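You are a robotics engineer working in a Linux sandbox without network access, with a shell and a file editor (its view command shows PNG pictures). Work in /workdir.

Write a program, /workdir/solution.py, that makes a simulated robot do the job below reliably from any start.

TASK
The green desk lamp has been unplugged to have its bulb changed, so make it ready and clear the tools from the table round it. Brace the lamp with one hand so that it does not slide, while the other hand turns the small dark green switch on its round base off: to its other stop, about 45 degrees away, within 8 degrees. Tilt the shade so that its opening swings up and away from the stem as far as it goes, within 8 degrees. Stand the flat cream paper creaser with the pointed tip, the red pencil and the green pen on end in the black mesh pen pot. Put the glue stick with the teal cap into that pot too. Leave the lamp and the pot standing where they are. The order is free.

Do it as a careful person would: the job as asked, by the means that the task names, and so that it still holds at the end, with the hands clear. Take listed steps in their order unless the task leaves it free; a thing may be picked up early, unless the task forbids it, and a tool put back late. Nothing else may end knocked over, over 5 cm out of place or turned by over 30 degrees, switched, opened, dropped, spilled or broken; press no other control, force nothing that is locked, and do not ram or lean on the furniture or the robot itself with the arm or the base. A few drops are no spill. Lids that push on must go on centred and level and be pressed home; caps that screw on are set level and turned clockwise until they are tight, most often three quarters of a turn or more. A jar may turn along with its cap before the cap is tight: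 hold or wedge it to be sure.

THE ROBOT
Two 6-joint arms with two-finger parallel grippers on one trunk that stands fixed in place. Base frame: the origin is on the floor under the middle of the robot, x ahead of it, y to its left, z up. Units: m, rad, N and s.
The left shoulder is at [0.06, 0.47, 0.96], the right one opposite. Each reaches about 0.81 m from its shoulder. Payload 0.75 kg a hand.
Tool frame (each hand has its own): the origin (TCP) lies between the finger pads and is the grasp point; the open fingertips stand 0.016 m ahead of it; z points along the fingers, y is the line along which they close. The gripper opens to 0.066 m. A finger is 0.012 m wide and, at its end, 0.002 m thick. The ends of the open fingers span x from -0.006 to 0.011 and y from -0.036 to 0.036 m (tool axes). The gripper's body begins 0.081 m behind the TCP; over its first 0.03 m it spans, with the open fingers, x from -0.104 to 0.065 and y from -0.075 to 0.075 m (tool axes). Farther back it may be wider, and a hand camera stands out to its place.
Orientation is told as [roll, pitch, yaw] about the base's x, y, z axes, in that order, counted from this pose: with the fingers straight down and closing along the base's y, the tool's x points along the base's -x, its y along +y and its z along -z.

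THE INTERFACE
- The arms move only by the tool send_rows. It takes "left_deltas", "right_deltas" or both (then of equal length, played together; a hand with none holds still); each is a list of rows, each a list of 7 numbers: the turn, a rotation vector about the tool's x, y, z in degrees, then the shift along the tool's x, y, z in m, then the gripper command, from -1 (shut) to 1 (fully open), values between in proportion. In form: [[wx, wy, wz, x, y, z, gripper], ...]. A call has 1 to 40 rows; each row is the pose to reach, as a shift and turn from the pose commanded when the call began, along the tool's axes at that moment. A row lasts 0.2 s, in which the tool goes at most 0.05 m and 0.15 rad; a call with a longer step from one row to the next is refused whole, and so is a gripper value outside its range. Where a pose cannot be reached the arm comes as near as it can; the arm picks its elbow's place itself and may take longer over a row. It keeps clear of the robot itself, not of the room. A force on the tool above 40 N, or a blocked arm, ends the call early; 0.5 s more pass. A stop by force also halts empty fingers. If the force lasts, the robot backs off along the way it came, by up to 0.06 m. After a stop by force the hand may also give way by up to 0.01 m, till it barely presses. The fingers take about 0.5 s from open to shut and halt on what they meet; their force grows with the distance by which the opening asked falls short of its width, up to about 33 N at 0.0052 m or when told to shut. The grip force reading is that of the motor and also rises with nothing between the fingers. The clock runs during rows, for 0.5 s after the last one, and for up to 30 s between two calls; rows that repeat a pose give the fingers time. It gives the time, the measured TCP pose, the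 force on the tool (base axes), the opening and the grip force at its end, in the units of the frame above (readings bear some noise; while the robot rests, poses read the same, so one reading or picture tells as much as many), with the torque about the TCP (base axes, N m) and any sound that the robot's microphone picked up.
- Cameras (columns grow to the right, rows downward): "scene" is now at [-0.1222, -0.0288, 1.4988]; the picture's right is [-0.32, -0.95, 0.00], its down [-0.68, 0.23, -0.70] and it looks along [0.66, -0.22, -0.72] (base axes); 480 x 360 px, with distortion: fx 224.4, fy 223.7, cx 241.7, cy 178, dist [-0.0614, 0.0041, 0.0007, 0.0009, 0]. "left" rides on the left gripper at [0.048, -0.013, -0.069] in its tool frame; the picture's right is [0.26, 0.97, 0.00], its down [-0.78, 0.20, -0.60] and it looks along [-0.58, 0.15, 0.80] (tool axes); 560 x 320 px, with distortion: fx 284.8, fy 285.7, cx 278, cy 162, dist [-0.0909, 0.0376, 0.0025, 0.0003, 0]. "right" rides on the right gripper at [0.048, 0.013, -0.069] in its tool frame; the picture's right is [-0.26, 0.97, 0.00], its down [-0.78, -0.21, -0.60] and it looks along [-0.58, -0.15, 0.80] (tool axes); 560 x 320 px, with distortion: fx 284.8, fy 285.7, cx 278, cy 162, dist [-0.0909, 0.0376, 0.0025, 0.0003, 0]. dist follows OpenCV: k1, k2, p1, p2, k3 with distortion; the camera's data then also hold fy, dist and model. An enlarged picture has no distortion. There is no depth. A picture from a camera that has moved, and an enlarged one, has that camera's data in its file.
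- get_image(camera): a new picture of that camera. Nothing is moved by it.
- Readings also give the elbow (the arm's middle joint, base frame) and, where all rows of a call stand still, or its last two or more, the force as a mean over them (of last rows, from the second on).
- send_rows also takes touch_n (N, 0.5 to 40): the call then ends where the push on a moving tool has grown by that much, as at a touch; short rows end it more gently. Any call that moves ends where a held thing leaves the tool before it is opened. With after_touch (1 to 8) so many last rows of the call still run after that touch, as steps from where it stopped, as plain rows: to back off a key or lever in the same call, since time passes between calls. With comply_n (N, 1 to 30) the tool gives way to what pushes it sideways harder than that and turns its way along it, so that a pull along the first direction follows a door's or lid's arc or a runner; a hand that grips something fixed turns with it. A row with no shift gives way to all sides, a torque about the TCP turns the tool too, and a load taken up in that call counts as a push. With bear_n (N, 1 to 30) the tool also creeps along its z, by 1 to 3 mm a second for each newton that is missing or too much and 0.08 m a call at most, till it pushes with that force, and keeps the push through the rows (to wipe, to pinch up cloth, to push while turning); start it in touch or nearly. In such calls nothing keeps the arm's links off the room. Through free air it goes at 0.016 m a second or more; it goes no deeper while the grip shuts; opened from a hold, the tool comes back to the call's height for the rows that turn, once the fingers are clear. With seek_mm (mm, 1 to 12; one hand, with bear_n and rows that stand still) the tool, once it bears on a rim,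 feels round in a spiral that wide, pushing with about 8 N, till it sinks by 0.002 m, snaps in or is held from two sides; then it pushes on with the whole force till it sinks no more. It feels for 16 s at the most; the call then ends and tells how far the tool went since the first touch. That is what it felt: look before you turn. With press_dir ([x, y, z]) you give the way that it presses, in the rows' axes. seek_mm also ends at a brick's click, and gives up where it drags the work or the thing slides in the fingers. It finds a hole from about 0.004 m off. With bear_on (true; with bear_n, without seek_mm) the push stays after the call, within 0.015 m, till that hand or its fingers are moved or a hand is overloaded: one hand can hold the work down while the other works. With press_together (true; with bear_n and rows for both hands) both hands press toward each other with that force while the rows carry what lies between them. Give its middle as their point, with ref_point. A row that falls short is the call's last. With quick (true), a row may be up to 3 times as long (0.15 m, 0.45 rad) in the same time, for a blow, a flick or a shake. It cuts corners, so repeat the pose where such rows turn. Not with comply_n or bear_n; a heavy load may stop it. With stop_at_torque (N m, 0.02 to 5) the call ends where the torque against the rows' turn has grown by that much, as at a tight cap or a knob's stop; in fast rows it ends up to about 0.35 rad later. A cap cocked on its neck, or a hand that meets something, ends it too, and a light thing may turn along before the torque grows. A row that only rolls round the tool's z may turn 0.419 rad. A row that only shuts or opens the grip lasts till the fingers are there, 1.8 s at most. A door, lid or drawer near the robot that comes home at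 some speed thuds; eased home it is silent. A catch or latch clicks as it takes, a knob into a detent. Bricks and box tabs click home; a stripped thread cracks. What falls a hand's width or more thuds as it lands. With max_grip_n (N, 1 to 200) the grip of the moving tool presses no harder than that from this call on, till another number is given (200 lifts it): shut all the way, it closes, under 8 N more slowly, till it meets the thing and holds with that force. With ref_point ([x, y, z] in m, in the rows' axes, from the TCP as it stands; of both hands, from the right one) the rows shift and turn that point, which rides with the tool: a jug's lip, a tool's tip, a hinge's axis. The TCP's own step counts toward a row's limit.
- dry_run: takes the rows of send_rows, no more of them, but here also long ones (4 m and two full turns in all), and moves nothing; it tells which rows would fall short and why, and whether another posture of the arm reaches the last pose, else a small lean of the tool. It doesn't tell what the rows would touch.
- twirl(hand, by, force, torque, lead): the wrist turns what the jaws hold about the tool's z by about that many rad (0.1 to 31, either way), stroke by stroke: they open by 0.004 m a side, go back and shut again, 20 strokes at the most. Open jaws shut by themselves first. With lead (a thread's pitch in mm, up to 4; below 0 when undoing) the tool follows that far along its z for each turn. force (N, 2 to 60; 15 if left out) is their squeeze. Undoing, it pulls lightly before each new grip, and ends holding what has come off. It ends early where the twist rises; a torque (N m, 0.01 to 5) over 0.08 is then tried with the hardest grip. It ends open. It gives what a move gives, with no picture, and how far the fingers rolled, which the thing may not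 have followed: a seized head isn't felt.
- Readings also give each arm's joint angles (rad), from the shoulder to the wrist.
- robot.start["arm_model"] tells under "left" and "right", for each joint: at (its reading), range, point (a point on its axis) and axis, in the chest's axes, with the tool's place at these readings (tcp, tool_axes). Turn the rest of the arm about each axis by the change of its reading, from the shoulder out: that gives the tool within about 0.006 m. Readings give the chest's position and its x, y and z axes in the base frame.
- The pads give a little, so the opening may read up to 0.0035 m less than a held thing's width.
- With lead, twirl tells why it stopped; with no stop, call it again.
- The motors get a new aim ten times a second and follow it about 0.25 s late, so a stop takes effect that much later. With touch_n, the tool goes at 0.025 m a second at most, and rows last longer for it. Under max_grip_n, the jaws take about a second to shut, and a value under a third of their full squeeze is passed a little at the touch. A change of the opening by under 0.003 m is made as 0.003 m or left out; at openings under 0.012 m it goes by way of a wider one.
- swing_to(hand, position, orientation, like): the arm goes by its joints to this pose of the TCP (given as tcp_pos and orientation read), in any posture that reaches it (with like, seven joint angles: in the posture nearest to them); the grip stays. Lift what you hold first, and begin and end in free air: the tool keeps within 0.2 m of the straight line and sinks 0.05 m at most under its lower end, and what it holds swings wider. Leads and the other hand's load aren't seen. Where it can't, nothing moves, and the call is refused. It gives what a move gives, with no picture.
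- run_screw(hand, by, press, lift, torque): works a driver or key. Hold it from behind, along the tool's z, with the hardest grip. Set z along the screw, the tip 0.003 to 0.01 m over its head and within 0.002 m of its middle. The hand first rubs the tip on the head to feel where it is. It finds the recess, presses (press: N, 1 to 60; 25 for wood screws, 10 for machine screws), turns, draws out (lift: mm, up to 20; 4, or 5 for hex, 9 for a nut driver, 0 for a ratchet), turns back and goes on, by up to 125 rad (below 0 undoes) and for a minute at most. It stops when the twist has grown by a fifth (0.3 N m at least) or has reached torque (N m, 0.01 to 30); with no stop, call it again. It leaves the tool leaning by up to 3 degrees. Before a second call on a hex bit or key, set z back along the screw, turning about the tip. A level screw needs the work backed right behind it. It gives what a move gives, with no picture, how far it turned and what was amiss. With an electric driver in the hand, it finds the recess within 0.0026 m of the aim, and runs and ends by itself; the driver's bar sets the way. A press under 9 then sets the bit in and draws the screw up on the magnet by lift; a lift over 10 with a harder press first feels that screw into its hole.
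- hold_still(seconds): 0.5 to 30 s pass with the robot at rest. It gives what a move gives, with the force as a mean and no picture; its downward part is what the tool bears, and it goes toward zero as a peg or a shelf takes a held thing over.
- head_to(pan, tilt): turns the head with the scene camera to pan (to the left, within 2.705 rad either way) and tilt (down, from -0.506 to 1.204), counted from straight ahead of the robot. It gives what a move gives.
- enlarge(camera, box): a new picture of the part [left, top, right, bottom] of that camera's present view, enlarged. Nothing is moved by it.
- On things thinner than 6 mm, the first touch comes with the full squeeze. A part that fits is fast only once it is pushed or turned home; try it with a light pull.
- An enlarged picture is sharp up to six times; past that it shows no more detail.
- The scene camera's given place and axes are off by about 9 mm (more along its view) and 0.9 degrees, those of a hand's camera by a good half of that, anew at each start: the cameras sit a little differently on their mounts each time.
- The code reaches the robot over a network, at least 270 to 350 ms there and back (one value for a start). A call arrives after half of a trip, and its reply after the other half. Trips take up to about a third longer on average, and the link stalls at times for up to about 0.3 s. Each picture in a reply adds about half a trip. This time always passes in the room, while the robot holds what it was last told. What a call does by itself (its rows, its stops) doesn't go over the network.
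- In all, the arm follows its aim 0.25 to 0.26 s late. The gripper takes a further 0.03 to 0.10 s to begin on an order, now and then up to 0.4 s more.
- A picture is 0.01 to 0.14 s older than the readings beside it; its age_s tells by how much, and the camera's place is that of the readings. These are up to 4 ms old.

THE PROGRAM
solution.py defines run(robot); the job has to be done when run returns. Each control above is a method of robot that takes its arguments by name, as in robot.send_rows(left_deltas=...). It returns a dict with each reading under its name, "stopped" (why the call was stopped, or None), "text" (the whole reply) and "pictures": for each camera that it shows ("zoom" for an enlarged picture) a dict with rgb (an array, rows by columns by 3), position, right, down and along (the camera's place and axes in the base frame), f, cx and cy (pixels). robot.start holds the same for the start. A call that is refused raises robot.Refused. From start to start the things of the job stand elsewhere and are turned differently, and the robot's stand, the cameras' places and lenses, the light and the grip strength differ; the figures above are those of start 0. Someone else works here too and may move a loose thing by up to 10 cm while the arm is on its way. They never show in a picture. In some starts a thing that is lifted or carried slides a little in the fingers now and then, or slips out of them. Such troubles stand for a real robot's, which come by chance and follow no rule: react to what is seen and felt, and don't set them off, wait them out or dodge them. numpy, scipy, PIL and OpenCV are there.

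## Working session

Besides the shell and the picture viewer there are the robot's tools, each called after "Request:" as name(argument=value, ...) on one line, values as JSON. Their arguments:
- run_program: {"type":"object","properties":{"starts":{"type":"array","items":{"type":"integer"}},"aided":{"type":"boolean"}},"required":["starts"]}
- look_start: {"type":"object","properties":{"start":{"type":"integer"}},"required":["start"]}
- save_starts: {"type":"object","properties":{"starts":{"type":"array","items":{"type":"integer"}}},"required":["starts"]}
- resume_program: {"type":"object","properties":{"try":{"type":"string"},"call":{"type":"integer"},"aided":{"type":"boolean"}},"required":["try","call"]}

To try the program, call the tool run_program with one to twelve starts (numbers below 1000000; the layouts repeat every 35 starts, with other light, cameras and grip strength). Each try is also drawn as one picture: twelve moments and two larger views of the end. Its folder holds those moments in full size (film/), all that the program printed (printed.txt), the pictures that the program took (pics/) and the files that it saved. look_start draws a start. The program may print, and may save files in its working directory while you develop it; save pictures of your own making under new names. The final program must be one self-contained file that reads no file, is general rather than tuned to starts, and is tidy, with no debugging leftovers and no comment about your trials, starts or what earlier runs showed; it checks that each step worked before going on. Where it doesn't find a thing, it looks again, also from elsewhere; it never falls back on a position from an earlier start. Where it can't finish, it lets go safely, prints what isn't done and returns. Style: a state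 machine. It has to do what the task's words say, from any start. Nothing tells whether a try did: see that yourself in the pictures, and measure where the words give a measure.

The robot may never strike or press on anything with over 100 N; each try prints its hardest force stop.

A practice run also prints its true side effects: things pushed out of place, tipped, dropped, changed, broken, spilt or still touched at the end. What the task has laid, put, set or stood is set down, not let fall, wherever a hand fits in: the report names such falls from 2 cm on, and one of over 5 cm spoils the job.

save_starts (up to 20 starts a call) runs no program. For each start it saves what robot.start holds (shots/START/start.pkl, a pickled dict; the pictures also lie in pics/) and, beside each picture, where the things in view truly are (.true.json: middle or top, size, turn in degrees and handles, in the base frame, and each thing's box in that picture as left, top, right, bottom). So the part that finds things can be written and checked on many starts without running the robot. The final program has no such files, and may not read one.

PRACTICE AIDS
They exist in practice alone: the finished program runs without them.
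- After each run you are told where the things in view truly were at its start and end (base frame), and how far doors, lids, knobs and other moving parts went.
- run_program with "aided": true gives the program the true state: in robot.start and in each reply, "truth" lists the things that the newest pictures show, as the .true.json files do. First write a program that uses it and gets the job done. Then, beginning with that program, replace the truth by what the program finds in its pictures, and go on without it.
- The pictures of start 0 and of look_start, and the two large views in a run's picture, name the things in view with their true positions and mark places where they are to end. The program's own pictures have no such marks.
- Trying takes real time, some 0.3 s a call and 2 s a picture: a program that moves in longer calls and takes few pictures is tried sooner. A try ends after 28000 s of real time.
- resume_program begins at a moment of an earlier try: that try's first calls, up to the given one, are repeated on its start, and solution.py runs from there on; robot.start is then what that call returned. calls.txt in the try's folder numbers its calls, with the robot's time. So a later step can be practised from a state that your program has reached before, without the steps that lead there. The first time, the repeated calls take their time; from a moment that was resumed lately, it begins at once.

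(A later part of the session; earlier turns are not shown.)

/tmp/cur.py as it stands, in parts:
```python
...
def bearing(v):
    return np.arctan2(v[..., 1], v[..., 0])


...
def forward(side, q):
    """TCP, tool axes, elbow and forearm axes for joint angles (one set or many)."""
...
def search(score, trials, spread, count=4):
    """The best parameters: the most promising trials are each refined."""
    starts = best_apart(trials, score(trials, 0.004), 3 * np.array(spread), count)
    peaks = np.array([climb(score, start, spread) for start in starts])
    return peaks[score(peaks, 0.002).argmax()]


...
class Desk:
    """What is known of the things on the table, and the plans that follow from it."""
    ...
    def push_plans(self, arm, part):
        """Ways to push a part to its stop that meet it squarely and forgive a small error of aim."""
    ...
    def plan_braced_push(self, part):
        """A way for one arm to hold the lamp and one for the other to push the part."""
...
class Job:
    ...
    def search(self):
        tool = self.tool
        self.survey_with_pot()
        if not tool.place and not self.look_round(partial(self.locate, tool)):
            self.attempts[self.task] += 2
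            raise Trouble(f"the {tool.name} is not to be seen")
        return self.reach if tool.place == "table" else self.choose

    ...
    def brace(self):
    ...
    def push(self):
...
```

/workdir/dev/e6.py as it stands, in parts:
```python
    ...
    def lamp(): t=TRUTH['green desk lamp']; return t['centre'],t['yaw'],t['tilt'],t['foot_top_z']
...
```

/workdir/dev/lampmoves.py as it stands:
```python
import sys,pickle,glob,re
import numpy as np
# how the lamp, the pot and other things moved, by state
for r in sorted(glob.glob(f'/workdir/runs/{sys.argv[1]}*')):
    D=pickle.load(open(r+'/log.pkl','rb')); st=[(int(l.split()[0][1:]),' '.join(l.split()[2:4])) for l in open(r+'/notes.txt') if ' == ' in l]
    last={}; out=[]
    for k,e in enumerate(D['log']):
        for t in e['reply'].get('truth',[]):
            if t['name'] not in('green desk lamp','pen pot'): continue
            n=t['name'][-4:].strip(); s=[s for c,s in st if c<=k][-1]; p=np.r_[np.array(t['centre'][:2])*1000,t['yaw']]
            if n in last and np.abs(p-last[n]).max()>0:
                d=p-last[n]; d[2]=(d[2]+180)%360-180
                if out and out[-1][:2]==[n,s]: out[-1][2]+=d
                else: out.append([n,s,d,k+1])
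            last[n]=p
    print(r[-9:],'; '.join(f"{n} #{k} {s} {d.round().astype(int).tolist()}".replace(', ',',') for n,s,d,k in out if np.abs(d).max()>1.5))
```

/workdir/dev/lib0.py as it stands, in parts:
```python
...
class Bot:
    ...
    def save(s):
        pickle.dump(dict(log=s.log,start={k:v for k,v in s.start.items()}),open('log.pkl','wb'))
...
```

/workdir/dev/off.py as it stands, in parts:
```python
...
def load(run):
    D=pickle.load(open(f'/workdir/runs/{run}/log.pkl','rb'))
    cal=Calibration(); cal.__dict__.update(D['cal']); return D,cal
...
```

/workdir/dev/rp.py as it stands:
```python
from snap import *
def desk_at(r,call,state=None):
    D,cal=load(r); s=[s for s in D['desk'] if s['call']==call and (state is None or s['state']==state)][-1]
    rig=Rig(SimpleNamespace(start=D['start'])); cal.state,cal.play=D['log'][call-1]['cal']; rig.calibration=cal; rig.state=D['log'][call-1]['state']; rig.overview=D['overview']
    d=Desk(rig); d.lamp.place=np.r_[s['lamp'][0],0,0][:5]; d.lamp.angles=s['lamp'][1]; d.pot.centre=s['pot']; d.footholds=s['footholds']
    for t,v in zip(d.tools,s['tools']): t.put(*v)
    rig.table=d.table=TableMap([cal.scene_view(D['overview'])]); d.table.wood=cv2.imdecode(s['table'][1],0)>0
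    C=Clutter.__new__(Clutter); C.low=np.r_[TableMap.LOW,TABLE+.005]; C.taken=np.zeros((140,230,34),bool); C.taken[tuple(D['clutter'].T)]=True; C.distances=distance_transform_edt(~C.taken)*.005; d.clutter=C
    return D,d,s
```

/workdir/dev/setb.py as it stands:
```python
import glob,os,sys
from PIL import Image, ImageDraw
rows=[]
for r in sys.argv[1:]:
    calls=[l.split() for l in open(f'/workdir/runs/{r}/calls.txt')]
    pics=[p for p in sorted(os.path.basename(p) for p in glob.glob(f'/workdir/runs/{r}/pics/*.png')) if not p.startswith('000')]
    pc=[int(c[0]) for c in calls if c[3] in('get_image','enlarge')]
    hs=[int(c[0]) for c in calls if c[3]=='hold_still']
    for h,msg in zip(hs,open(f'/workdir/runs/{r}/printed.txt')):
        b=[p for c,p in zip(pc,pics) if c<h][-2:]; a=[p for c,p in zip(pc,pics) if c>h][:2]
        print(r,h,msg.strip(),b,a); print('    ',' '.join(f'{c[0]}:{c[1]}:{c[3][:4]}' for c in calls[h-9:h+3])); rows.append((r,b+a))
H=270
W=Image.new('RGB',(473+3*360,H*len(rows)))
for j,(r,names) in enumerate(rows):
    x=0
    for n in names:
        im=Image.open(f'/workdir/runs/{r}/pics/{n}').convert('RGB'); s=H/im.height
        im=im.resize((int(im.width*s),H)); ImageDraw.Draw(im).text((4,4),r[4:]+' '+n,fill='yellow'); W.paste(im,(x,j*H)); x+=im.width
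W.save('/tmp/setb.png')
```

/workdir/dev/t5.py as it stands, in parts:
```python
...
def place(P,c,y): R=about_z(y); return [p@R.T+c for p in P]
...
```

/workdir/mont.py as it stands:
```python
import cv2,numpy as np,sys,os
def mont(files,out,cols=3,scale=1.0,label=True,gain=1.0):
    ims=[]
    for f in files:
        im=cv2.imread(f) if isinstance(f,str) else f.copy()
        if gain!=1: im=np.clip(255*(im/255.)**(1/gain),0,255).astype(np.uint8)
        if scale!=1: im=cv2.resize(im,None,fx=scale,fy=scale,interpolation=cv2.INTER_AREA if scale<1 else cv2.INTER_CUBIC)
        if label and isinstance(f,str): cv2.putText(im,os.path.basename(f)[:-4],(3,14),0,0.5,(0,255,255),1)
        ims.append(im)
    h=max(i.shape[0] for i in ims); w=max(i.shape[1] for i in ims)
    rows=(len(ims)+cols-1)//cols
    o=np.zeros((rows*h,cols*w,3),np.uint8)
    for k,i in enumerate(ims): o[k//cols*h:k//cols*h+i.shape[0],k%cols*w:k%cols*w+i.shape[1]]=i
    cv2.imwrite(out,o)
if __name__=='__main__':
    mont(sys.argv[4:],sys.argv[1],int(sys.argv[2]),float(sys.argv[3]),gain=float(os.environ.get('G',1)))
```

```bash
cd /workdir && cp dev/final_035.py solution.py; python dev/lampmoves.py 036; python dev/lampmoves.py 034; python dev/lampmoves.py 025;  python dev/lampmoves.py 022; python dev/lampmoves.py 021; for r in 036_start252 036_start250; do awk '/== brace/{p=1} /== reach/{p=0} p' runs/$r/notes.txt | sed 's/  */ /g' | grep -v -e 'table ' -e 'pot True' | cut -c1-140 | head -75; echo; done
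```

```text
_start250 lamp #137 push shade [1,-1,5]
_start252 lamp #150 push shade [0,-2,7]
_start212 lamp #177 push shade [-2,-1,-1]; lamp #187 review shade [2,0,0]
_start226 lamp #173 brace shade [-2,0,0]
_start271 lamp #181 push shade [1,1,2]
_start275 lamp #152 brace shade [-3,0,-1]
_start138 lamp #117 brace shade [-2,-2,1]; lamp #118 push shade [-2,2,1]; pot #213 enter paper [0,2,-1]; pot #216 insert paper [-1,8,-6]; pot #301 insert pencil [-2,-1,2]
_start143 lamp #126 push shade [3,2,7]; pot #263 enter pencil [2,0,0]
_start151 lamp #98 push switch [2,2,1]; pot #163 insert pen [-3,0,2]
_start152 lamp #123 push shade [2,1,2]
_start153 lamp #118 push shade [-2,-2,-2]; lamp #130 check_part shade [3,-1,0]; pot #158 enter pen [2,0,0]; pot #161 recover pen [-3,1,1]; pot #242 insert paper [-2,-4,0]; pot #276 insert pencil [-2,-2,-1]
_start175 pot #206 enter paper [1,2,0]; pot #256 recover pencil [-2,3,-1]
_start130 lamp #117 push shade [-4,-2,-2]; lamp #127 review shade [2,1,0]
_start131 
_start132 lamp #125 push shade [-2,-1,-1]
_start133 lamp #142 push shade [-3,-3,-2]; lamp #156 review shade [4,-1,0]
_start134 lamp #149 push shade [-4,-3,-2]; lamp #160 review shade [4,-1,0]
_start135 lamp #175 brace shade [-2,0,0]; lamp #185 push shade [-2,2,0]
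_start136 
_start137 lamp #122 push shade [-3,-2,-2]; lamp #132 review shade [2,1,0]
_start138 lamp #113 brace shade [-3,-2,-1]; lamp #120 push shade [-2,1,0]
_start139 lamp #146 push shade [-3,-2,-1]; lamp #156 review shade [2,1,0]
_start164 lamp #102 review switch [-2,0,0]; lamp #119 push shade [4,3,-1]; lamp #135 review shade [-3,0,0]
_start122 lamp #94 push switch [2,1,1]; lamp #113 brace shade [-2,0,-1]; lamp #122 push shade [-1,2,0]
_start123 lamp #122 push shade [-2,-2,-2]
_start124 lamp #140 push shade [-3,-1,-1]
_start125 
_start126 lamp #106 push switch [-1,-1,-5]; lamp #122 review switch [0,3,0]; lamp #137 brace shade [-1,2,0]; lamp #138 push shade [3,-4,-4]; lamp #155 review shade [3,7,0]
_start127 lamp #92 push switch [0,-2,-1]; lamp #99 review switch [-1,2,0]; lamp #121 push shade [2,-1,-2]; lamp #132 review shade [0,5,0]
_start128 lamp #145 brace shade [-2,1,-1]
_start129 lamp #84 push switch [2,1,1]; lamp #102 check_part switch [-2,-1,-1]; lamp #128 push shade [4,4,-6]; lamp #138 review shade [-9,-3,1]; lamp #150 brace shade [6,4,1]; lamp #165 check_part shade [-4,2,-1]
_start156 
#102 == brace switch t303 cpu79 mb366
#102 push l az-15 t30 0.91 [0. 0.] brace r az72 t70 1.85 [583,19,835]
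#103 r open 0.04 0.05
#104 r [568,-32,853] miss [2,-2,-1] F5 n2
#105 look -1 False [0,0,0]
#106 lamp True [582,19] -89.99 [-0. -0.6] T[580,20,939] y-90 t0
#106 lamp True [583,19] -89.57 [ 0. -0.3] T[580,20,939] y-90 t0
#106 offset [1,3,-3]
#107 r [582,22,832] miss [-1,1,1] F19 n9
#108 r [583,21,833] miss [0,0,2] F2 n2
#109 r [584,20,833] miss [1,-1,2] F4 n2
#110 r [583,21,833] miss [0,0,2] F6 n2
#111 r open 0.00 0.01
#111 == push switch t333 cpu81 mb366
#112 l open 0.00 0.00
#113 l [548,89,873] miss [1,1,3] F15 n2
#114 look 1 False [0,0,0]
#115 lamp True [583,19] -90.31 [-0. -0.2] T[581,20,939] y-90 t0
#115 lamp True [582,19] -90.28 [-0. -0.] T[581,20,939] y-90 t0
#115 offset [0,0,-1]
#116 l [575,80,821] miss [1,-1,1] F2 n9
#117 l [575,82,819] miss [0,0,-1] F8 n2
#118 l [562,91,816] miss [1,1,-1] F21 n2
#119 l [552,94,813] miss [-1,-1,-1] F4 n2
#120 l [551,101,809] miss [0,1,-2] F5 n2
#121 l [547,100,807] miss [1,-1,1] F15 n2
#122 l [548,104,805] miss [3,1,3] F12 n2
#123 l [555,100,810] miss [0,1,1] F15 n9
#124 l [527,108,854] miss [-1,1,-3] F12 n9
#124 == check_part switch t370 cpu82 mb366
#125 look 1 True [0,0,2]
#127 l [300,470,1158] miss [-1,0,0] F6 n3
#128 measure switch True -1.52 -0.00
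#128 == review switch t382 cpu83 mb366
#129 r open 0.02 0.02
#130 r [568,-30,848] miss [1,-3,-5] F11 n9
#131 r [299,-469,1158] miss [-1,1,0] F9 n2
#134 lamp True [583,20] -89.27 [-0.2 -0.4] T[580,20,939] y-90 t0
#134 measure shade True 36.00 0.70
#134 == choose switch t397 cpu86 mb366
#134 == brace shade t397 cpu86 mb366
#134 push l az-75 t105 -0.14 [-0.03 0. ] brace r az24 t90 4.08 [590,18,927]
#135 r open 0.04 0.05
#137 r [539,-5,925] miss [0,-1,-2] F7 n3
#138 look -1 True [0,-1,0]
#139 lamp True [583,20] -88.77 [ 0. -0.3] T[580,20,939] y-90 t0
#139 lamp True [583,20] -88.70 [ 0.1 -0.2] T[580,20,939] y-90 t0
#139 offset [0,0,0]
#140 r [591,17,927] miss [1,0,0] F4 n9
#141 r open 0.00 0.01
#141 == push shade t428 cpu90 mb366
#142 l open 0.00 0.00
#144 l [565,91,1007] miss [-1,0,-1] F3 n2
#145 look 1 False [0,0,0]
#146 lamp True [583,20] -88.47 [ 0.1 -0.1] T[580,20,939] y-90 t0
#146 offset [-1,-4,7]
#147 l [581,34,1028] miss [0,0,-1] F3 n9
#148 l [560,39,1032] miss [7,5,-7] F12 n2
#149 l [542,39,1040] miss [11,10,-11] F14 n2
#150 l [521,30,1053] miss [9,7,-10] F15 n2
#151 l [513,33,1056] miss [11,6,-16] F21 n2
#152 l [512,33,1056] miss [12,7,-22] F22 n2
#153 l [528,33,1048] miss [0,0,0] F10 n9
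#154 l [515,85,1033] miss [1,0,-1] F8 n9
#154 == check_part shade t471 cpu91 mb366
#155 look 1 False [0,0,0]
#156 l [301,471,1159] miss [0,1,2] F2 n2
#157 measure shade True -7.25 -34.70
#157 == review shade t480 cpu92 mb366
#158 r open 0.02 0.02
#159 r [540,-6,925] miss [0,-1,-2] F5 n9
#161 r [299,-470,1158] miss [-1,0,0] F5 n3
#164 lamp True [580,17] -84.02 [-0.1 -0.6] T[580,18,939] y-83 t0
#164 measure shade True -2.56 -34.70
#164 == choose shade t500 cpu94 mb366

#99 == brace switch t274 cpu79 mb339
#99 push l az-30 t60 1.67 [0. 0.] brace r az72 t60 2.15 [586,-51,829]
#100 r open 0.04 0.05
#101 r [569,-97,855] miss [-2,0,-1] F14 n3
#102 look -1 True [0,1,1]
#103 lamp True [589,-49] -4.96 [ 0. -0.5] T[590,-47,939] y-5 t0
#103 lamp True [589,-49] -4.86 [-0. -0.2] T[590,-47,939] y-5 t0
#103 offset [0,0,0]
#104 r [588,-51,827] miss [1,0,-1] F4 n9
#105 r open 0.00 0.01
#105 == push switch t299 cpu83 mb339
#106 l open 0.00 0.00
#108 l [472,-16,839] miss [-1,2,-1] F8 n2
#109 look 1 True [2,0,3]
#110 lamp True [589,-49] -4.76 [-0.1 -0.1] T[589,-47,939] y-5 t0
#110 lamp True [589,-49] -4.60 [ 0. -0.] T[589,-47,939] y-5 t0
#110 offset [1,0,-1]
#111 l [516,-44,811] miss [-1,-1,0] F5 n9
#112 l [517,-44,812] miss [0,-1,1] F6 n2
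#113 l [508,-55,808] miss [0,-1,0] F7 n2
#114 l [505,-59,805] miss [1,-1,1] F13 n2
#115 l [499,-64,799] miss [0,-1,0] F5 n2
#116 l [499,-66,797] miss [2,0,4] F3 n2
#117 l [499,-68,797] miss [3,0,8] F10 n2
#118 l [505,-61,802] miss [1,1,0] F4 n9
#119 l [463,-39,831] miss [0,-1,1] F13 n9
#119 == check_part switch t340 cpu85 mb339
#120 look 1 True [0,0,-1]
#122 l [300,472,1159] miss [-1,2,2] F8 n2
#123 measure switch True -0.70 -0.00
#123 == review switch t354 cpu85 mb339
#124 r open 0.03 0.03
#125 r [576,-96,859] miss [2,-1,2] F12 n9
#126 r [300,-470,1158] miss [-1,0,1] F5 n3
#129 lamp True [590,-49] -4.99 [ 0.1 -0.2] T[590,-47,939] y-5 t0
#129 measure shade True 35.90 0.50
#129 == choose switch t367 cpu88 mb339
#129 == brace shade t367 cpu88 mb339
#129 push r az15 t90 -0.32 [-0.03 0. ] brace l az-72 t90 4.20 [593,-30,984]
#130 l open 0.04 0.04
#131 l [575,21,983] miss [-1,-1,-1] F6 n2
#132 look 1 False [0,0,0]
#133 lamp True [590,-49] -5.09 [ 0. -0.] T[590,-47,939] y-5 t0
#133 lamp True [589,-49] -5.31 [0. 0.1] T[590,-47,939] y-5 t0
#133 offset [1,-2,-3]
#134 l [594,-32,981] miss [-1,0,0] F9 n9
#135 l open 0.00 0.01
#135 == push shade t393 cpu92 mb339
#136 r open 0.00 0.00
#137 r [515,-57,1029] miss [0,1,1] F4 n3
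#138 look -1 False [0,0,0]
#139 lamp True [590,-49] -5.13 [0. 0.] T[590,-48,939] y-5 t0
#139 offset [-3,2,-1]
#140 r [566,-44,1026] miss [0,-3,-1] F13 n9
#141 r [566,-40,1025] miss [0,1,-2] F5 n2
#142 r [566,-41,1028] miss [0,0,0] F7 n2
#143 r [559,-62,1034] miss [-5,7,-3] F11 n2
#144 r [560,-80,1039] miss [-7,11,-6] F13 n2
#145 r [561,-99,1049] miss [-7,11,-8] F7 n2
#146 r [562,-112,1061] miss [-5,8,-8] F8 n2
#147 r [561,-112,1060] miss [-4,6,-9] F3 n2
#148 r [563,-98,1051] miss [1,-1,-2] F6 n9
#149 r [510,-113,1053] miss [0,-1,2] F7 n9
#149 == check_part shade t437 cpu93 mb339
#150 look -1 False [0,0,0]
#151 r [300,-470,1160] miss [-1,0,2] F3 n2
#152 measure shade True -1.18 -34.80
#152 == review shade t446 cpu94 mb339
#153 l open 0.02 0.02
#154 l [579,21,980] miss [2,1,-1] F12 n9
#155 l [300,469,1159] miss [-1,-1,1] F6 n2
#158 lamp True [592,-49] -0.81 [ 0.2 -0.3] T[591,-48,939] y0 t0
#158 measure shade True 0.18 -34.70
#158 == choose shade t462 cpu96 mb339
```

```bash
cd /workdir && cat > dev/u4.py <<'E'
import glob,re
rows=[]
for r in sorted(glob.glob('/workdir/runs/0[123]*/notes.txt')):
    if int(r.split('/')[3][:3])<16: continue
    L=open(r).read().split('\n'); yaw=None; cur=None
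    for k,l in enumerate(L):
        m=re.search(r' lamp (True|False).* T\[.*\] y(-?\d+)',l)
        if m:
            y=int(m.group(2))
            if cur and cur.get('pushed') and cur.get('rev'): rows.append((cur['off'],(y-cur['y']+180)%360-180,cur['txt'],r.split('/')[3])); cur=None
            yaw=y
        if '== brace shade' in l and 'push' in L[k+1]:
            m=re.search(r'push (\w az\S+ t\S+ \S+) \[\s*(\S+)',L[k+1]); b=re.search(r'brace (.*)',L[k+1]).group(1); cur=dict(off=float(m.group(2)),y=yaw,txt=m.group(1)+' | '+b)
        if cur and '== check_part shade' in l: cur['pushed']=True
        if cur and '== review' in l: cur['rev']=True
import collections
by=collections.defaultdict(list)
for o,d,t,r in rows: by[o].append(d)
for o in sorted(by): print(o,len(by[o]),sorted(by[o]))
for o,d,t,r in rows:
    if abs(d)>=3 or o<=-.03: print(o,d,t,r)
E
python dev/u4.py
```

```text
-0.03 11 [0, 1, 1, 2, 2, 2, 5, 6, 6, 7, 7]
0.0 3 [-1, -1, 0]
0.015 51 [-5, -4, -2, -2, -2, -2, -2, -2, -1, -1, -1, -1, -1, -1, -1, -1, -1, -1, -1, -1, -1, -1, -1, -1, -1, -1, -1, -1, -1, -1, -1, -1, -1, -1, -1, -1, 0, 0, 0, 0, 0, 0, 0, 0, 0, 0, 0, 0, 0, 1, 1]
-0.03 6 r az15 t90 -0.09 | l az-60 t90 3.26 [559,-126,934] 017_start26
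-0.03 6 l az-75 t105 -0.03 | r az24 t90 4.08 [586,21,928] 019_start112
-0.03 1 r az15 t90 -0.07 | l az-84 t90 4.49 [515,-56,984] 020_start117
-0.03 2 r az0 t90 -0.11 | l az-96 t90 4.57 [462,-58,978] 020_start119
0.015 -4 l az-60 t90 1.31 | r az24 t80 4.59 [505,-53,977] 021_start126
0.015 -5 r az15 t90 1.41 | l az-72 t90 3.75 [570,-69,931] 021_start129
-0.03 1 r az15 t90 -0.07 | l az-60 t90 3.51 [561,-125,934] 022_start131
-0.03 7 r az15 t90 -0.14 | l az-96 t90 4.41 [504,-24,985] 025_start143
-0.03 2 r az15 t90 -0.13 | l az-84 t90 4.49 [515,-57,978] 025_start152
-0.03 0 r az15 t90 -0.07 | l az-60 t90 3.54 [559,-125,934] 033_start271
-0.03 2 r az15 t90 -0.08 | l az-60 t90 3.55 [561,-123,934] 034_start271
-0.03 5 r az15 t90 -0.32 | l az-72 t90 4.20 [593,-30,984] 036_start250
-0.03 7 l az-75 t105 -0.14 | r az24 t90 4.08 [590,18,927] 036_start252
```

```bash
cd /workdir/dev && cat > u5.py <<'E'
from rp import *
import off
def att(a, q):
    z = forward(a.side, q)[1][:, 2]; return f"{a.name[0]} az{np.degrees(bearing(z)):.0f} t{np.degrees(np.arccos(np.clip(-z[2], -1, 1))):.0f}"
G=Desk.push_plans.__globals__
base=G['PUSHES']['shade']
for r in sys.argv[1:]:
    D,_=load(r); s=[s for s in D['desk'] if s['state']=='brace' and s['task']=='shade'][0]
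    D,d,s=desk_at(r,s['call'],'brace'); print(r,d.lamp.place[:2],np.degrees(d.lamp.place[2]).round())
    for reach in (0.085,0.10):
      for o in (-0.03,-0.015,0,0.015,0.03):
        G['PUSHES']['shade']=(reach,base[1],base[2],[(o,0.002)])
        out=[]
        for arm in d.arms:
            P=d.push_plans(arm,'shade'); out.append(f"{att(arm,P[0].q[2])} {P[0].merit:.2f} n{len(P)}" if P else '-')
        try: p=d.plan_braced_push('shade'); b=f"{p.merit:.2f} {att(p.push.arm,p.push.q[2])} {p.push.merit:.2f} brace {p.brace.merit:.2f}"
        except Trouble: b='none'
        print('  ',reach,o,out,b,flush=True)
E
export OMP_NUM_THREADS=1; (python u5.py 036_start252 034_start271 > /tmp/a.txt 2>&1 &); python u5.py 036_start250 025_start143 > /tmp/b.txt 2>&1; sleep 8; cat /tmp/a.txt /tmp/b.txt
```

```text
036_start252 [0.583 0.02 ] -179.0
   0.085 -0.03 ['l az-75 t105 -0.14 n25', '-'] 5.30 l az-75 t105 -0.14 brace 4.08
   0.085 -0.015 ['-', '-'] none
   0.085 0 ['-', '-'] none
   0.085 0.015 ['-', '-'] none
   0.085 0.03 ['-', 'r az90 t105 -0.49 n18'] 5.10 r az90 t105 -0.49 brace 4.31
   0.1 -0.03 ['l az-75 t105 0.10 n25', '-'] 5.53 l az-75 t105 0.10 brace 4.06
   0.1 -0.015 ['l az-75 t105 -3.99 n1', '-'] 1.44 l az-75 t105 -3.99 brace 4.06
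   0.1 0 ['-', 'r az75 t105 -0.15 n3'] 5.43 r az75 t105 -0.15 brace 4.31
   0.1 0.015 ['-', 'r az75 t105 0.44 n17'] 6.02 r az75 t105 0.44 brace 4.31
   0.1 0.03 ['-', 'r az75 t105 0.57 n25'] 6.15 r az75 t105 0.57 brace 4.31
034_start271 [ 0.565 -0.135] -75.0
   0.085 -0.03 ['-', 'r az-0 t90 -0.07 n25'] 5.05 r az15 t90 -0.08 brace 3.55
   0.085 -0.015 ['-', '-'] none
   0.085 0 ['-', '-'] none
   0.085 0.015 ['-', '-'] none
   0.085 0.03 ['-', '-'] none
   0.1 -0.03 ['-', 'r az15 t90 0.22 n25'] 4.94 r az15 t75 -0.19 brace 3.55
   0.1 -0.015 ['-', '-'] none
   0.1 0 ['-', '-'] none
   0.1 0.015 ['-', '-'] none
   0.1 0.03 ['-', '-'] none
036_start250 [ 0.59  -0.049] -95.0
   0.085 -0.03 ['l az-60 t90 -1.20 n13', 'r az0 t90 -0.10 n25'] 5.02 r az15 t90 -0.32 brace 4.20
   0.085 -0.015 ['-', '-'] none
   0.085 0 ['-', '-'] none
   0.085 0.015 ['-', '-'] none
   0.085 0.03 ['-', '-'] none
   0.1 -0.03 ['-', 'r az-0 t90 0.27 n25'] 4.93 r az-0 t75 -0.32 brace 4.01
   0.1 -0.015 ['-', 'r az-0 t105 -3.72 n4'] none
   0.1 0 ['-', '-'] none
   0.1 0.015 ['-', '-'] none
   0.1 0.03 ['-', '-'] none
025_start143 [ 0.502 -0.043] -91.0
   0.085 -0.03 ['l az-30 t90 -0.20 n25', 'r az-0 t90 -0.07 n25'] 5.48 r az15 t90 -0.14 brace 4.41
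   0.085 -0.015 ['-', '-'] none
   0.085 0 ['-', '-'] none
   0.085 0.015 ['-', '-'] none
   0.085 0.03 ['-', '-'] none
   0.1 -0.03 ['l az-30 t90 -0.16 n19', 'r az0 t90 0.26 n25'] 5.63 r az15 t105 0.09 brace 4.22
   0.1 -0.015 ['-', '-'] none
   0.1 0 ['-', '-'] none
   0.1 0.015 ['-', '-'] none
   0.1 0.03 ['-', 'r az90 t105 -2.91 n3'] 2.86 r az90 t105 -2.91 brace 4.61
```

```bash
cd /workdir && cp dev/final_035.py solution.py && md5sum solution.py runs/035_start245/solution.py
```

```text
d3a1c49cf1b94fb6d24189e73e58f406  solution.py
d3a1c49cf1b94fb6d24189e73e58f406  runs/035_start245/solution.py
```

Request:
run_program(starts=[257,258,259,260,261,262,263,264,265,266,267,303])

```text
start 257: the program ran to its end; ended at 792 s after 277 calls; force stops 0; side effects: none; picture: runs/037_start257/film.png
truly, at the start (base frame, m): green desk lamp middle [0.519, -0.074, 0.939], turned 21.0 degrees; lamp switch middle [0.461, -0.115, 0.79], turned to 45.0 degrees (shut 0.0, open 45.0); lamp shade middle [0.551, -0.102, 1.063], turned to 0.1 degrees (shut -35.0, open 20.0); bone folder middle [0.409, -0.267, 0.752], turned -167.0 degrees; pen pot middle [0.458, 0.282, 0.799], turned -4.0 degrees; pencil middle [0.342, 0.288, 0.754], turned 65.0 degrees; pen middle [0.308, -0.135, 0.755], turned 96.0 degrees; glue stick middle [0.374, -0.114, 0.798], turned 35.0 degrees
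truly, at the end (base frame, m): green desk lamp middle [0.518, -0.075, 0.939], turned 22.0 degrees; lamp switch middle [0.458, -0.127, 0.782], turned to -0.0 degrees (shut 0.0, open 45.0); lamp shade middle [0.561, -0.129, 1.095], turned to -34.7 degrees (shut -35.0, open 20.0); bone folder middle [0.467, 0.264, 0.826], turned 157.0 degrees; pen pot middle [0.458, 0.282, 0.799], turned -3.0 degrees; pencil middle [0.478, 0.277, 0.833], turned 92.0 degrees; pen middle [0.47, 0.288, 0.814], turned 91.0 degrees; glue stick middle [0.451, 0.297, 0.802], turned 145.0 degrees
truly, parts that move: lamp switch turns from 0 (shut) to 45 (open) degrees: 45 at the start, 0 to 45 on the way, -0 at the end; lamp shade turns from -35 (shut) to 20 (open) degrees: 0.1 at the start, -35 to 0.7 on the way, -34.7 at the end; glue gun switch slides from 0 (shut) to 7 (open) mm: 0 at the start, 0 to 0 on the way, 0 at the end; glue gun trigger slides from 0 (shut) to 12 (open) mm: -0 at the start, -0 to -0 on the way, -0 at the end
Setback in reach: the paper creaser is not where it was.
The job is done.

start 258: the program ran to its end; ended at 833 s after 285 calls; force stops 0; side effects: none; picture: runs/037_start258/film.png
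truly, at the start (base frame, m): green desk lamp middle [0.48, 0.02, 0.939], turned -90.0 degrees; lamp switch middle [0.462, 0.089, 0.79], turned to 45.0 degrees (shut 0.0, open 45.0); lamp shade middle [0.442, 0.0, 1.063], turned to 0.1 degrees (shut -35.0, open 20.0); bone folder middle [0.403, -0.203, 0.752], turned -108.0 degrees; pen pot middle [0.362, 0.314, 0.799], turned 88.0 degrees; pencil middle [0.382, 0.198, 0.754], turned 0.0 degrees; pen middle [0.301, 0.02, 0.755], turned 147.0 degrees; glue stick middle [0.314, -0.113, 0.798], turned -148.0 degrees
truly, at the end (base frame, m): green desk lamp middle [0.479, 0.018, 0.939], turned -91.0 degrees; lamp shade middle [0.412, 0.0, 1.095], turned to -34.3 degrees (shut -35.0, open 20.0); bone folder middle [0.374, 0.321, 0.828], turned 165.0 degrees; pen pot middle [0.362, 0.314, 0.799], turned 88.0 degrees; pencil middle [0.358, 0.308, 0.835], turned -23.0 degrees; pen middle [0.36, 0.309, 0.814], turned -110.0 degrees; glue stick middle [0.373, 0.296, 0.803], turned 145.0 degrees
truly, parts that move: lamp switch turns from 0 (shut) to 45 (open) degrees: 45 at the start, 0 to 45 on the way, -0 at the end; lamp shade turns from -35 (shut) to 20 (open) degrees: 0.1 at the start, -35 to 0.5 on the way, -34.3 at the end
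Setback in take: the left arm was stopped: stopped in row 8 (left hand): the held thing left the tool; the commanded pose is now the measured one.
Setback in take: the left arm was stopped: stopped in row 11 (left hand): the held thing left the tool; the commanded pose is now the measured one.
The job is done.

start 259: the program ran to its end; ended at 890 s after 312 calls; force stops 0; side effects: none; picture: runs/037_start259/film.png
truly, at the start (base frame, m): green desk lamp middle [0.464, -0.076, 0.939], turned 6.0 degrees; lamp switch middle [0.397, -0.101, 0.79], turned to 45.0 degrees (shut 0.0, open 45.0); lamp shade middle [0.488, -0.112, 1.063], turned to 0.1 degrees (shut -35.0, open 20.0); bone folder middle [0.49, -0.281, 0.752], turned 103.0 degrees; pen pot middle [0.286, 0.188, 0.799], turned -155.0 degrees; pencil middle [0.294, 0.338, 0.754], turned -46.0 degrees; pen middle [0.295, -0.031, 0.755], turned -64.0 degrees; glue stick middle [0.325, -0.273, 0.798], turned -144.0 degrees
truly, at the end (base frame, m): green desk lamp middle [0.462, -0.077, 0.939], turned 6.0 degrees; lamp switch middle [0.391, -0.111, 0.782], turned to -0.0 degrees (shut 0.0, open 45.0); lamp shade middle [0.489, -0.141, 1.095], turned to -34.8 degrees (shut -35.0, open 20.0); bone folder middle [0.293, 0.178, 0.827], turned 96.0 degrees; pen pot middle [0.286, 0.189, 0.799], turned -155.0 degrees; pencil middle [0.257, 0.189, 0.833], turned 66.0 degrees; pen middle [0.297, 0.174, 0.815], turned 53.0 degrees; glue stick middle [0.269, 0.177, 0.803], turned 16.0 degrees
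truly, parts that move: lamp switch turns from 0 (shut) to 45 (open) degrees: 45 at the start, 0 to 45 on the way, -0 at the end; lamp shade turns from -35 (shut) to 20 (open) degrees: 0.1 at the start, -35 to 0.8 on the way, -34.8 at the end; glue gun switch slides from 0 (shut) to 7 (open) mm: 0 at the start, 0 to 0 on the way, 0 at the end; glue gun trigger slides from 0 (shut) to 12 (open) mm: -0 at the start, -0 to -0 on the way, -0 at the end
Setback in enter: the paper creaser did not pass the pot's mouth freely.
Setback in enter: the paper creaser did not pass the pot's mouth freely.
Setback in enter: the paper creaser did not pass the pot's mouth freely.
The job is done.

start 260: the program ran to its end; ended at 805 s after 269 calls; force stops 0; side effects: none; picture: runs/037_start260/film.png
truly, at the start (base frame, m): green desk lamp middle [0.412, -0.003, 0.941], turned 105.0 degrees; lamp switch middle [0.444, -0.066, 0.791], turned to 45.0 degrees (shut 0.0, open 45.0); lamp shade middle [0.444, 0.026, 1.062], turned to 1.9 degrees (shut -35.0, open 20.0); bone folder middle [0.376, -0.281, 0.752], turned 20.0 degrees; pen pot middle [0.395, 0.288, 0.799], turned -170.0 degrees; pencil middle [0.327, 0.385, 0.754], turned -11.0 degrees; pen middle [0.25, 0.035, 0.755], turned -101.0 degrees; glue stick middle [0.252, -0.078, 0.798], turned -43.0 degrees
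truly, at the end (base frame, m): green desk lamp middle [0.412, 0.001, 0.941], turned 106.0 degrees; lamp switch middle [0.453, -0.065, 0.783], turned to -0.0 degrees (shut 0.0, open 45.0); lamp shade middle [0.474, 0.039, 1.096], turned to -34.7 degrees (shut -35.0, open 20.0); bone folder middle [0.388, 0.29, 0.835], turned -110.0 degrees; pen pot middle [0.395, 0.288, 0.799], turned -170.0 degrees; pencil middle [0.378, 0.307, 0.83], turned 9.0 degrees; pen middle [0.403, 0.278, 0.814], turned 61.0 degrees; glue stick middle [0.38, 0.273, 0.803], turned 174.0 degrees
truly, parts that move: lamp switch turns from 0 (shut) to 45 (open) degrees: 45 at the start, 0 to 45 on the way, -0 at the end; lamp shade turns from -35 (shut) to 20 (open) degrees: 1.9 at the start, -35 to 2.5 on the way, -34.7 at the end
The job is done.

start 261: the program ran to its end; ended at 881 s after 305 calls; force stops 0; side effects: none; picture: runs/037_start261/film.png
truly, at the start (base frame, m): green desk lamp middle [0.455, 0.092, 0.939], turned -171.0 degrees; lamp shade middle [0.429, 0.126, 1.063], turned to 0.1 degrees (shut -35.0, open 20.0); bone folder middle [0.509, -0.215, 0.752], turned 170.0 degrees; pen pot middle [0.501, 0.351, 0.799], turned 5.0 degrees; pencil middle [0.314, 0.272, 0.754], turned 87.0 degrees; pen middle [0.312, 0.068, 0.755], turned -68.0 degrees; glue stick middle [0.389, -0.114, 0.798], turned 57.0 degrees
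truly, at the end (base frame, m): green desk lamp middle [0.456, 0.092, 0.939], turned -172.0 degrees; lamp switch middle [0.526, 0.128, 0.782], turned to -0.0 degrees (shut 0.0, open 45.0); lamp shade middle [0.427, 0.155, 1.095], turned to -34.6 degrees (shut -35.0, open 20.0); bone folder middle [0.504, 0.372, 0.835], turned -137.0 degrees; pen pot middle [0.501, 0.351, 0.799], turned 5.0 degrees; pencil middle [0.5, 0.325, 0.831], turned -39.0 degrees; pen middle [0.499, 0.338, 0.813], turned 141.0 degrees; glue stick middle [0.521, 0.364, 0.802], turned -144.0 degrees
truly, parts that move: lamp shade turns from -35 (shut) to 20 (open) degrees: 0.1 at the start, -35 to 0.7 on the way, -34.6 at the end; lamp switch turns from 0 (shut) to 45 (open) degrees: 45 at the start, 0 to 45 on the way, -0 at the end; glue gun trigger slides from 0 (shut) to 12 (open) mm: -0 at the start, -0 to -0 on the way, -0 at the end
The job is done.

start 262: the program ran to its end; ended at 705 s after 240 calls; force stops 0; side effects: none; picture: runs/037_start262/film.png
truly, at the start (base frame, m): green desk lamp middle [0.474, -0.016, 0.939], turned 156.0 degrees; lamp switch middle [0.544, -0.028, 0.79], turned to 45.0 degrees (shut 0.0, open 45.0); lamp shade middle [0.471, 0.027, 1.063], turned to 0.1 degrees (shut -35.0, open 20.0); bone folder middle [0.375, -0.22, 0.752], turned -57.0 degrees; pen pot middle [0.371, 0.207, 0.799], turned -74.0 degrees; pencil middle [0.311, 0.36, 0.754], turned 169.0 degrees; pen middle [0.277, 0.024, 0.755], turned 138.0 degrees; glue stick middle [0.311, -0.105, 0.798], turned 137.0 degrees
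truly, at the end (base frame, m): green desk lamp middle [0.472, -0.016, 0.939], turned 154.0 degrees; lamp switch middle [0.55, -0.025, 0.782], turned to -0.0 degrees (shut 0.0, open 45.0); lamp shade middle [0.483, 0.053, 1.095], turned to -34.7 degrees (shut -35.0, open 20.0); bone folder middle [0.385, 0.222, 0.83], turned 93.0 degrees; pen pot middle [0.371, 0.207, 0.799], turned -74.0 degrees; pencil middle [0.384, 0.196, 0.826], turned -19.0 degrees; pen middle [0.366, 0.208, 0.813], turned 42.0 degrees; glue stick middle [0.36, 0.226, 0.803], turned -111.0 degrees
truly, parts that move: lamp switch turns from 0 (shut) to 45 (open) degrees: 45 at the start, 0 to 45 on the way, -0 at the end; lamp shade turns from -35 (shut) to 20 (open) degrees: 0.1 at the start, -35 to 0.7 on the way, -34.7 at the end; glue gun trigger slides from 0 (shut) to 12 (open) mm: -0 at the start, -0 to -0 on the way, -0 at the end
The job is done.

start 263: the program ran to its end; ended at 776 s after 261 calls; force stops 0; side effects: none; picture: runs/037_start263/film.png
truly, at the start (base frame, m): green desk lamp middle [0.48, 0.02, 0.939], turned -90.0 degrees; lamp switch middle [0.462, 0.089, 0.79], turned to 45.0 degrees (shut 0.0, open 45.0); lamp shade middle [0.442, 0.0, 1.063], turned to 0.1 degrees (shut -35.0, open 20.0); bone folder middle [0.398, -0.254, 0.752], turned -174.0 degrees; pen pot middle [0.414, 0.328, 0.799], turned -102.0 degrees; pencil middle [0.292, 0.265, 0.754], turned 49.0 degrees; pen middle [0.246, -0.015, 0.755], turned 93.0 degrees; glue stick middle [0.361, -0.074, 0.798], turned 87.0 degrees
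truly, at the end (base frame, m): green desk lamp middle [0.479, 0.018, 0.939], turned -91.0 degrees; lamp switch middle [0.455, 0.093, 0.782], turned to -0.0 degrees (shut 0.0, open 45.0); lamp shade middle [0.412, 0.0, 1.095], turned to -34.4 degrees (shut -35.0, open 20.0); bone folder middle [0.401, 0.334, 0.828], turned 13.0 degrees; pen pot middle [0.414, 0.328, 0.799], turned -102.0 degrees; pencil middle [0.428, 0.343, 0.827], turned -90.0 degrees; pen middle [0.416, 0.325, 0.813], turned 117.0 degrees; glue stick middle [0.404, 0.31, 0.803], turned -55.0 degrees
truly, parts that move: lamp switch turns from 0 (shut) to 45 (open) degrees: 45 at the start, 0 to 45 on the way, -0 at the end; lamp shade turns from -35 (shut) to 20 (open) degrees: 0.1 at the start, -35 to 0.7 on the way, -34.4 at the end
The job is done.

start 264: the program ran to its end; ended at 861 s after 287 calls; force stops 0; side effects: none; picture: runs/037_start264/film.png
truly, at the start (base frame, m): green desk lamp middle [0.503, -0.061, 0.939], turned -81.0 degrees; lamp switch middle [0.475, 0.004, 0.79], turned to 45.0 degrees (shut 0.0, open 45.0); lamp shade middle [0.469, -0.087, 1.063], turned to 0.1 degrees (shut -35.0, open 20.0); bone folder middle [0.518, -0.28, 0.752], turned 77.0 degrees; pen pot middle [0.495, 0.339, 0.799], turned -167.0 degrees; pencil middle [0.456, 0.129, 0.754], turned 41.0 degrees; pen middle [0.313, 0.018, 0.755], turned 64.0 degrees; glue stick middle [0.302, -0.158, 0.798], turned -132.0 degrees
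truly, at the end (base frame, m): green desk lamp middle [0.502, -0.062, 0.939], turned -82.0 degrees; lamp switch middle [0.466, 0.009, 0.782], turned to -0.0 degrees (shut 0.0, open 45.0); lamp shade middle [0.439, -0.09, 1.095], turned to -34.7 degrees (shut -35.0, open 20.0); bone folder middle [0.506, 0.327, 0.829], turned 80.0 degrees; pen pot middle [0.495, 0.339, 0.799], turned -167.0 degrees; pencil middle [0.514, 0.35, 0.827], turned 162.0 degrees; pen middle [0.499, 0.333, 0.813], turned -97.0 degrees; glue stick middle [0.481, 0.322, 0.803], turned -35.0 degrees
truly, parts that move: lamp switch turns from 0 (shut) to 45 (open) degrees: 45 at the start, 0 to 45 on the way, -0 at the end; lamp shade turns from -35 (shut) to 20 (open) degrees: 0.1 at the start, -35 to 0.6 on the way, -34.7 at the end; glue gun switch slides from 0 (shut) to 7 (open) mm: 0 at the start, 0 to 0 on the way, 0 at the end; glue gun trigger slides from 0 (shut) to 12 (open) mm: -0 at the start, -0 to -0 on the way, -0 at the end
Setback in enter: the paper creaser did not pass the pot's mouth freely.
The job is done.

start 265: the program ran to its end; ended at 769 s after 252 calls; force stops 0; side effects: none; picture: runs/037_start265/film.png
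truly, at the start (base frame, m): green desk lamp middle [0.48, -0.03, 0.939], turned -90.0 degrees; lamp switch middle [0.462, 0.039, 0.79], turned to 45.0 degrees (shut 0.0, open 45.0); lamp shade middle [0.442, -0.05, 1.063], turned to 0.1 degrees (shut -35.0, open 20.0); bone folder middle [0.426, -0.189, 0.752], turned -30.0 degrees; pen pot middle [0.456, 0.145, 0.799], turned 48.0 degrees; pencil middle [0.344, 0.2, 0.754], turned 76.0 degrees; pen middle [0.258, -0.037, 0.755], turned -109.0 degrees; glue stick middle [0.334, -0.005, 0.798], turned 73.0 degrees
truly, at the end (base frame, m): green desk lamp middle [0.481, -0.032, 0.939], turned -91.0 degrees; lamp switch middle [0.457, 0.043, 0.782], turned to -0.0 degrees (shut 0.0, open 45.0); lamp shade middle [0.414, -0.05, 1.095], turned to -34.4 degrees (shut -35.0, open 20.0); bone folder middle [0.451, 0.16, 0.827], turned -27.0 degrees; pen pot middle [0.456, 0.147, 0.799], turned 50.0 degrees; pencil middle [0.429, 0.135, 0.834], turned -93.0 degrees; pen middle [0.444, 0.144, 0.813], turned 70.0 degrees; glue stick middle [0.465, 0.13, 0.802], turned 166.0 degrees
truly, parts that move: lamp switch turns from 0 (shut) to 45 (open) degrees: 45 at the start, 0 to 45 on the way, -0 at the end; lamp shade turns from -35 (shut) to 20 (open) degrees: 0.1 at the start, -35 to 0.7 on the way, -34.4 at the end
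The job is done.

start 266: the program ran to its end; ended at 808 s after 284 calls; force stops 0; side effects: none; picture: runs/037_start266/film.png
truly, at the start (base frame, m): green desk lamp middle [0.532, -0.057, 0.941], turned 102.0 degrees; lamp shade middle [0.566, -0.029, 1.062], turned to 2.0 degrees (shut -35.0, open 20.0); bone folder middle [0.487, -0.226, 0.752], turned -31.0 degrees; pen pot middle [0.54, 0.243, 0.799], turned 160.0 degrees; pencil middle [0.407, 0.245, 0.754], turned 62.0 degrees; pen middle [0.344, 0.009, 0.755], turned -93.0 degrees; glue stick middle [0.356, -0.233, 0.798], turned -33.0 degrees
truly, at the end (base frame, m): green desk lamp middle [0.534, -0.051, 0.941], turned 100.0 degrees; lamp switch middle [0.569, -0.12, 0.783], turned to -0.0 degrees (shut 0.0, open 45.0); lamp shade middle [0.6, -0.019, 1.096], turned to -34.7 degrees (shut -35.0, open 20.0); bone folder middle [0.53, 0.235, 0.827], turned -3.0 degrees; pen pot middle [0.54, 0.243, 0.799], turned 160.0 degrees; pencil middle [0.546, 0.243, 0.832], turned 144.0 degrees; pen middle [0.546, 0.243, 0.812], turned -173.0 degrees; glue stick middle [0.55, 0.26, 0.803], turned 163.0 degrees
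truly, parts that move: lamp shade turns from -35 (shut) to 20 (open) degrees: 2 at the start, -35 to 3.1 on the way, -34.7 at the end; lamp switch turns from 0 (shut) to 45 (open) degrees: 45 at the start, 0 to 45 on the way, -0 at the end; glue gun trigger slides from 0 (shut) to 12 (open) mm: -0 at the start, -0 to -0 on the way, -0 at the end
The job is done.

start 267: the program ran to its end; ended at 714 s after 257 calls; force stops 0; side effects: none; picture: runs/037_start267/film.png
truly, at the start (base frame, m): green desk lamp middle [0.489, -0.015, 0.941], turned 106.0 degrees; lamp switch middle [0.522, -0.077, 0.791], turned to 45.0 degrees (shut 0.0, open 45.0); lamp shade middle [0.521, 0.015, 1.063], turned to 1.4 degrees (shut -35.0, open 20.0); bone folder middle [0.325, -0.214, 0.752], turned 84.0 degrees; pen pot middle [0.448, 0.251, 0.799], turned 46.0 degrees; pencil middle [0.354, 0.358, 0.754], turned 93.0 degrees; pen middle [0.271, 0.171, 0.755], turned -89.0 degrees; glue stick middle [0.287, -0.074, 0.798], turned 110.0 degrees
truly, at the end (base frame, m): green desk lamp middle [0.491, -0.01, 0.941], turned 104.0 degrees; lamp switch middle [0.531, -0.077, 0.783], turned to -0.0 degrees (shut 0.0, open 45.0); lamp shade middle [0.555, 0.026, 1.096], turned to -34.7 degrees (shut -35.0, open 20.0); bone folder middle [0.441, 0.223, 0.837], turned -104.0 degrees; pen pot middle [0.448, 0.251, 0.799], turned 46.0 degrees; pencil middle [0.453, 0.232, 0.828], turned -36.0 degrees; pen middle [0.454, 0.249, 0.814], turned -49.0 degrees; glue stick middle [0.466, 0.262, 0.802], turned -137.0 degrees
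truly, parts that move: lamp switch turns from 0 (shut) to 45 (open) degrees: 45 at the start, -0 to 45 on the way, -0 at the end; lamp shade turns from -35 (shut) to 20 (open) degrees: 1.4 at the start, -35 to 2 on the way, -34.7 at the end; glue gun trigger slides from 0 (shut) to 12 (open) mm: -0 at the start, -0 to -0 on the way, -0 at the end; glue gun switch slides from 0 (shut) to 7 (open) mm: 0 at the start, 0 to 0 on the way, 0 at the end
The job is done.

start 303: the program ran to its end; ended at 765 s after 270 calls; force stops 0; side effects: none; picture: runs/037_start303/film.png
truly, at the start (base frame, m): green desk lamp middle [0.491, -0.1, 0.939], turned -176.0 degrees; lamp switch middle [0.559, -0.078, 0.79], turned to 45.0 degrees (shut 0.0, open 45.0); lamp shade middle [0.469, -0.064, 1.063], turned to 0.1 degrees (shut -35.0, open 20.0); bone folder middle [0.462, -0.268, 0.752], turned -33.0 degrees; pen pot middle [0.447, 0.174, 0.799], turned 137.0 degrees; pencil middle [0.32, 0.236, 0.754], turned 103.0 degrees; pen middle [0.345, 0.015, 0.755], turned -78.0 degrees; glue stick middle [0.271, -0.187, 0.798], turned 131.0 degrees
truly, at the end (base frame, m): green desk lamp middle [0.488, -0.1, 0.939], turned -176.0 degrees; lamp switch middle [0.561, -0.07, 0.782], turned to -0.0 degrees (shut 0.0, open 45.0); lamp shade middle [0.465, -0.035, 1.095], turned to -34.7 degrees (shut -35.0, open 20.0); bone folder middle [0.459, 0.154, 0.839], turned 1.0 degrees; pen pot middle [0.447, 0.174, 0.799], turned 137.0 degrees; pencil middle [0.439, 0.155, 0.828], turned -72.0 degrees; pen middle [0.444, 0.18, 0.813], turned 85.0 degrees; glue stick middle [0.467, 0.186, 0.802], turned 140.0 degrees
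truly, parts that move: lamp switch turns from 0 (shut) to 45 (open) degrees: 45 at the start, 0 to 45 on the way, -0 at the end; lamp shade turns from -35 (shut) to 20 (open) degrees: 0.1 at the start, -35 to 0.7 on the way, -34.7 at the end; glue gun switch slides from 0 (shut) to 7 (open) mm: 0 at the start, 0 to 0 on the way, 0 at the end; glue gun trigger slides from 0 (shut) to 12 (open) mm: -0 at the start, -0 to -0 on the way, -0 at the end
The job is done.
```

```bash
cd /workdir && python dev/setb.py 037_start258 037_start259 037_start264 037_start257 | grep -v '^   ' | cut -c1-130; python -c "
from PIL import Image
im=Image.open('/tmp/setb.png'); im.resize((im.width*3//4,im.height*3//4)).save('/tmp/setb.png')"
```

```text
037_start258 148 Setback in take: the left arm was stopped: stopped in row 8 (left hand): the held thing left the tool; the comman
037_start258 216 Setback in take: the left arm was stopped: stopped in row 11 (left hand): the held thing left the tool; the comma
037_start259 215 Setback in enter: the paper creaser did not pass the pot's mouth freely. ['249_right.png', '250_zoom.png'] ['254_
037_start259 224 Setback in enter: the paper creaser did not pass the pot's mouth freely. ['259_right.png', '260_zoom.png'] ['264_
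037_start259 235 Setback in enter: the paper creaser did not pass the pot's mouth freely. ['270_right.png', '271_zoom.png'] ['276_
037_start264 232 Setback in enter: the paper creaser did not pass the pot's mouth freely. ['268_left.png', '269_zoom.png'] ['274_l
037_start257 200 Setback in reach: the paper creaser is not where it was. ['234_left.png', '235_zoom.png'] ['238_zoom.png', '239_z
```

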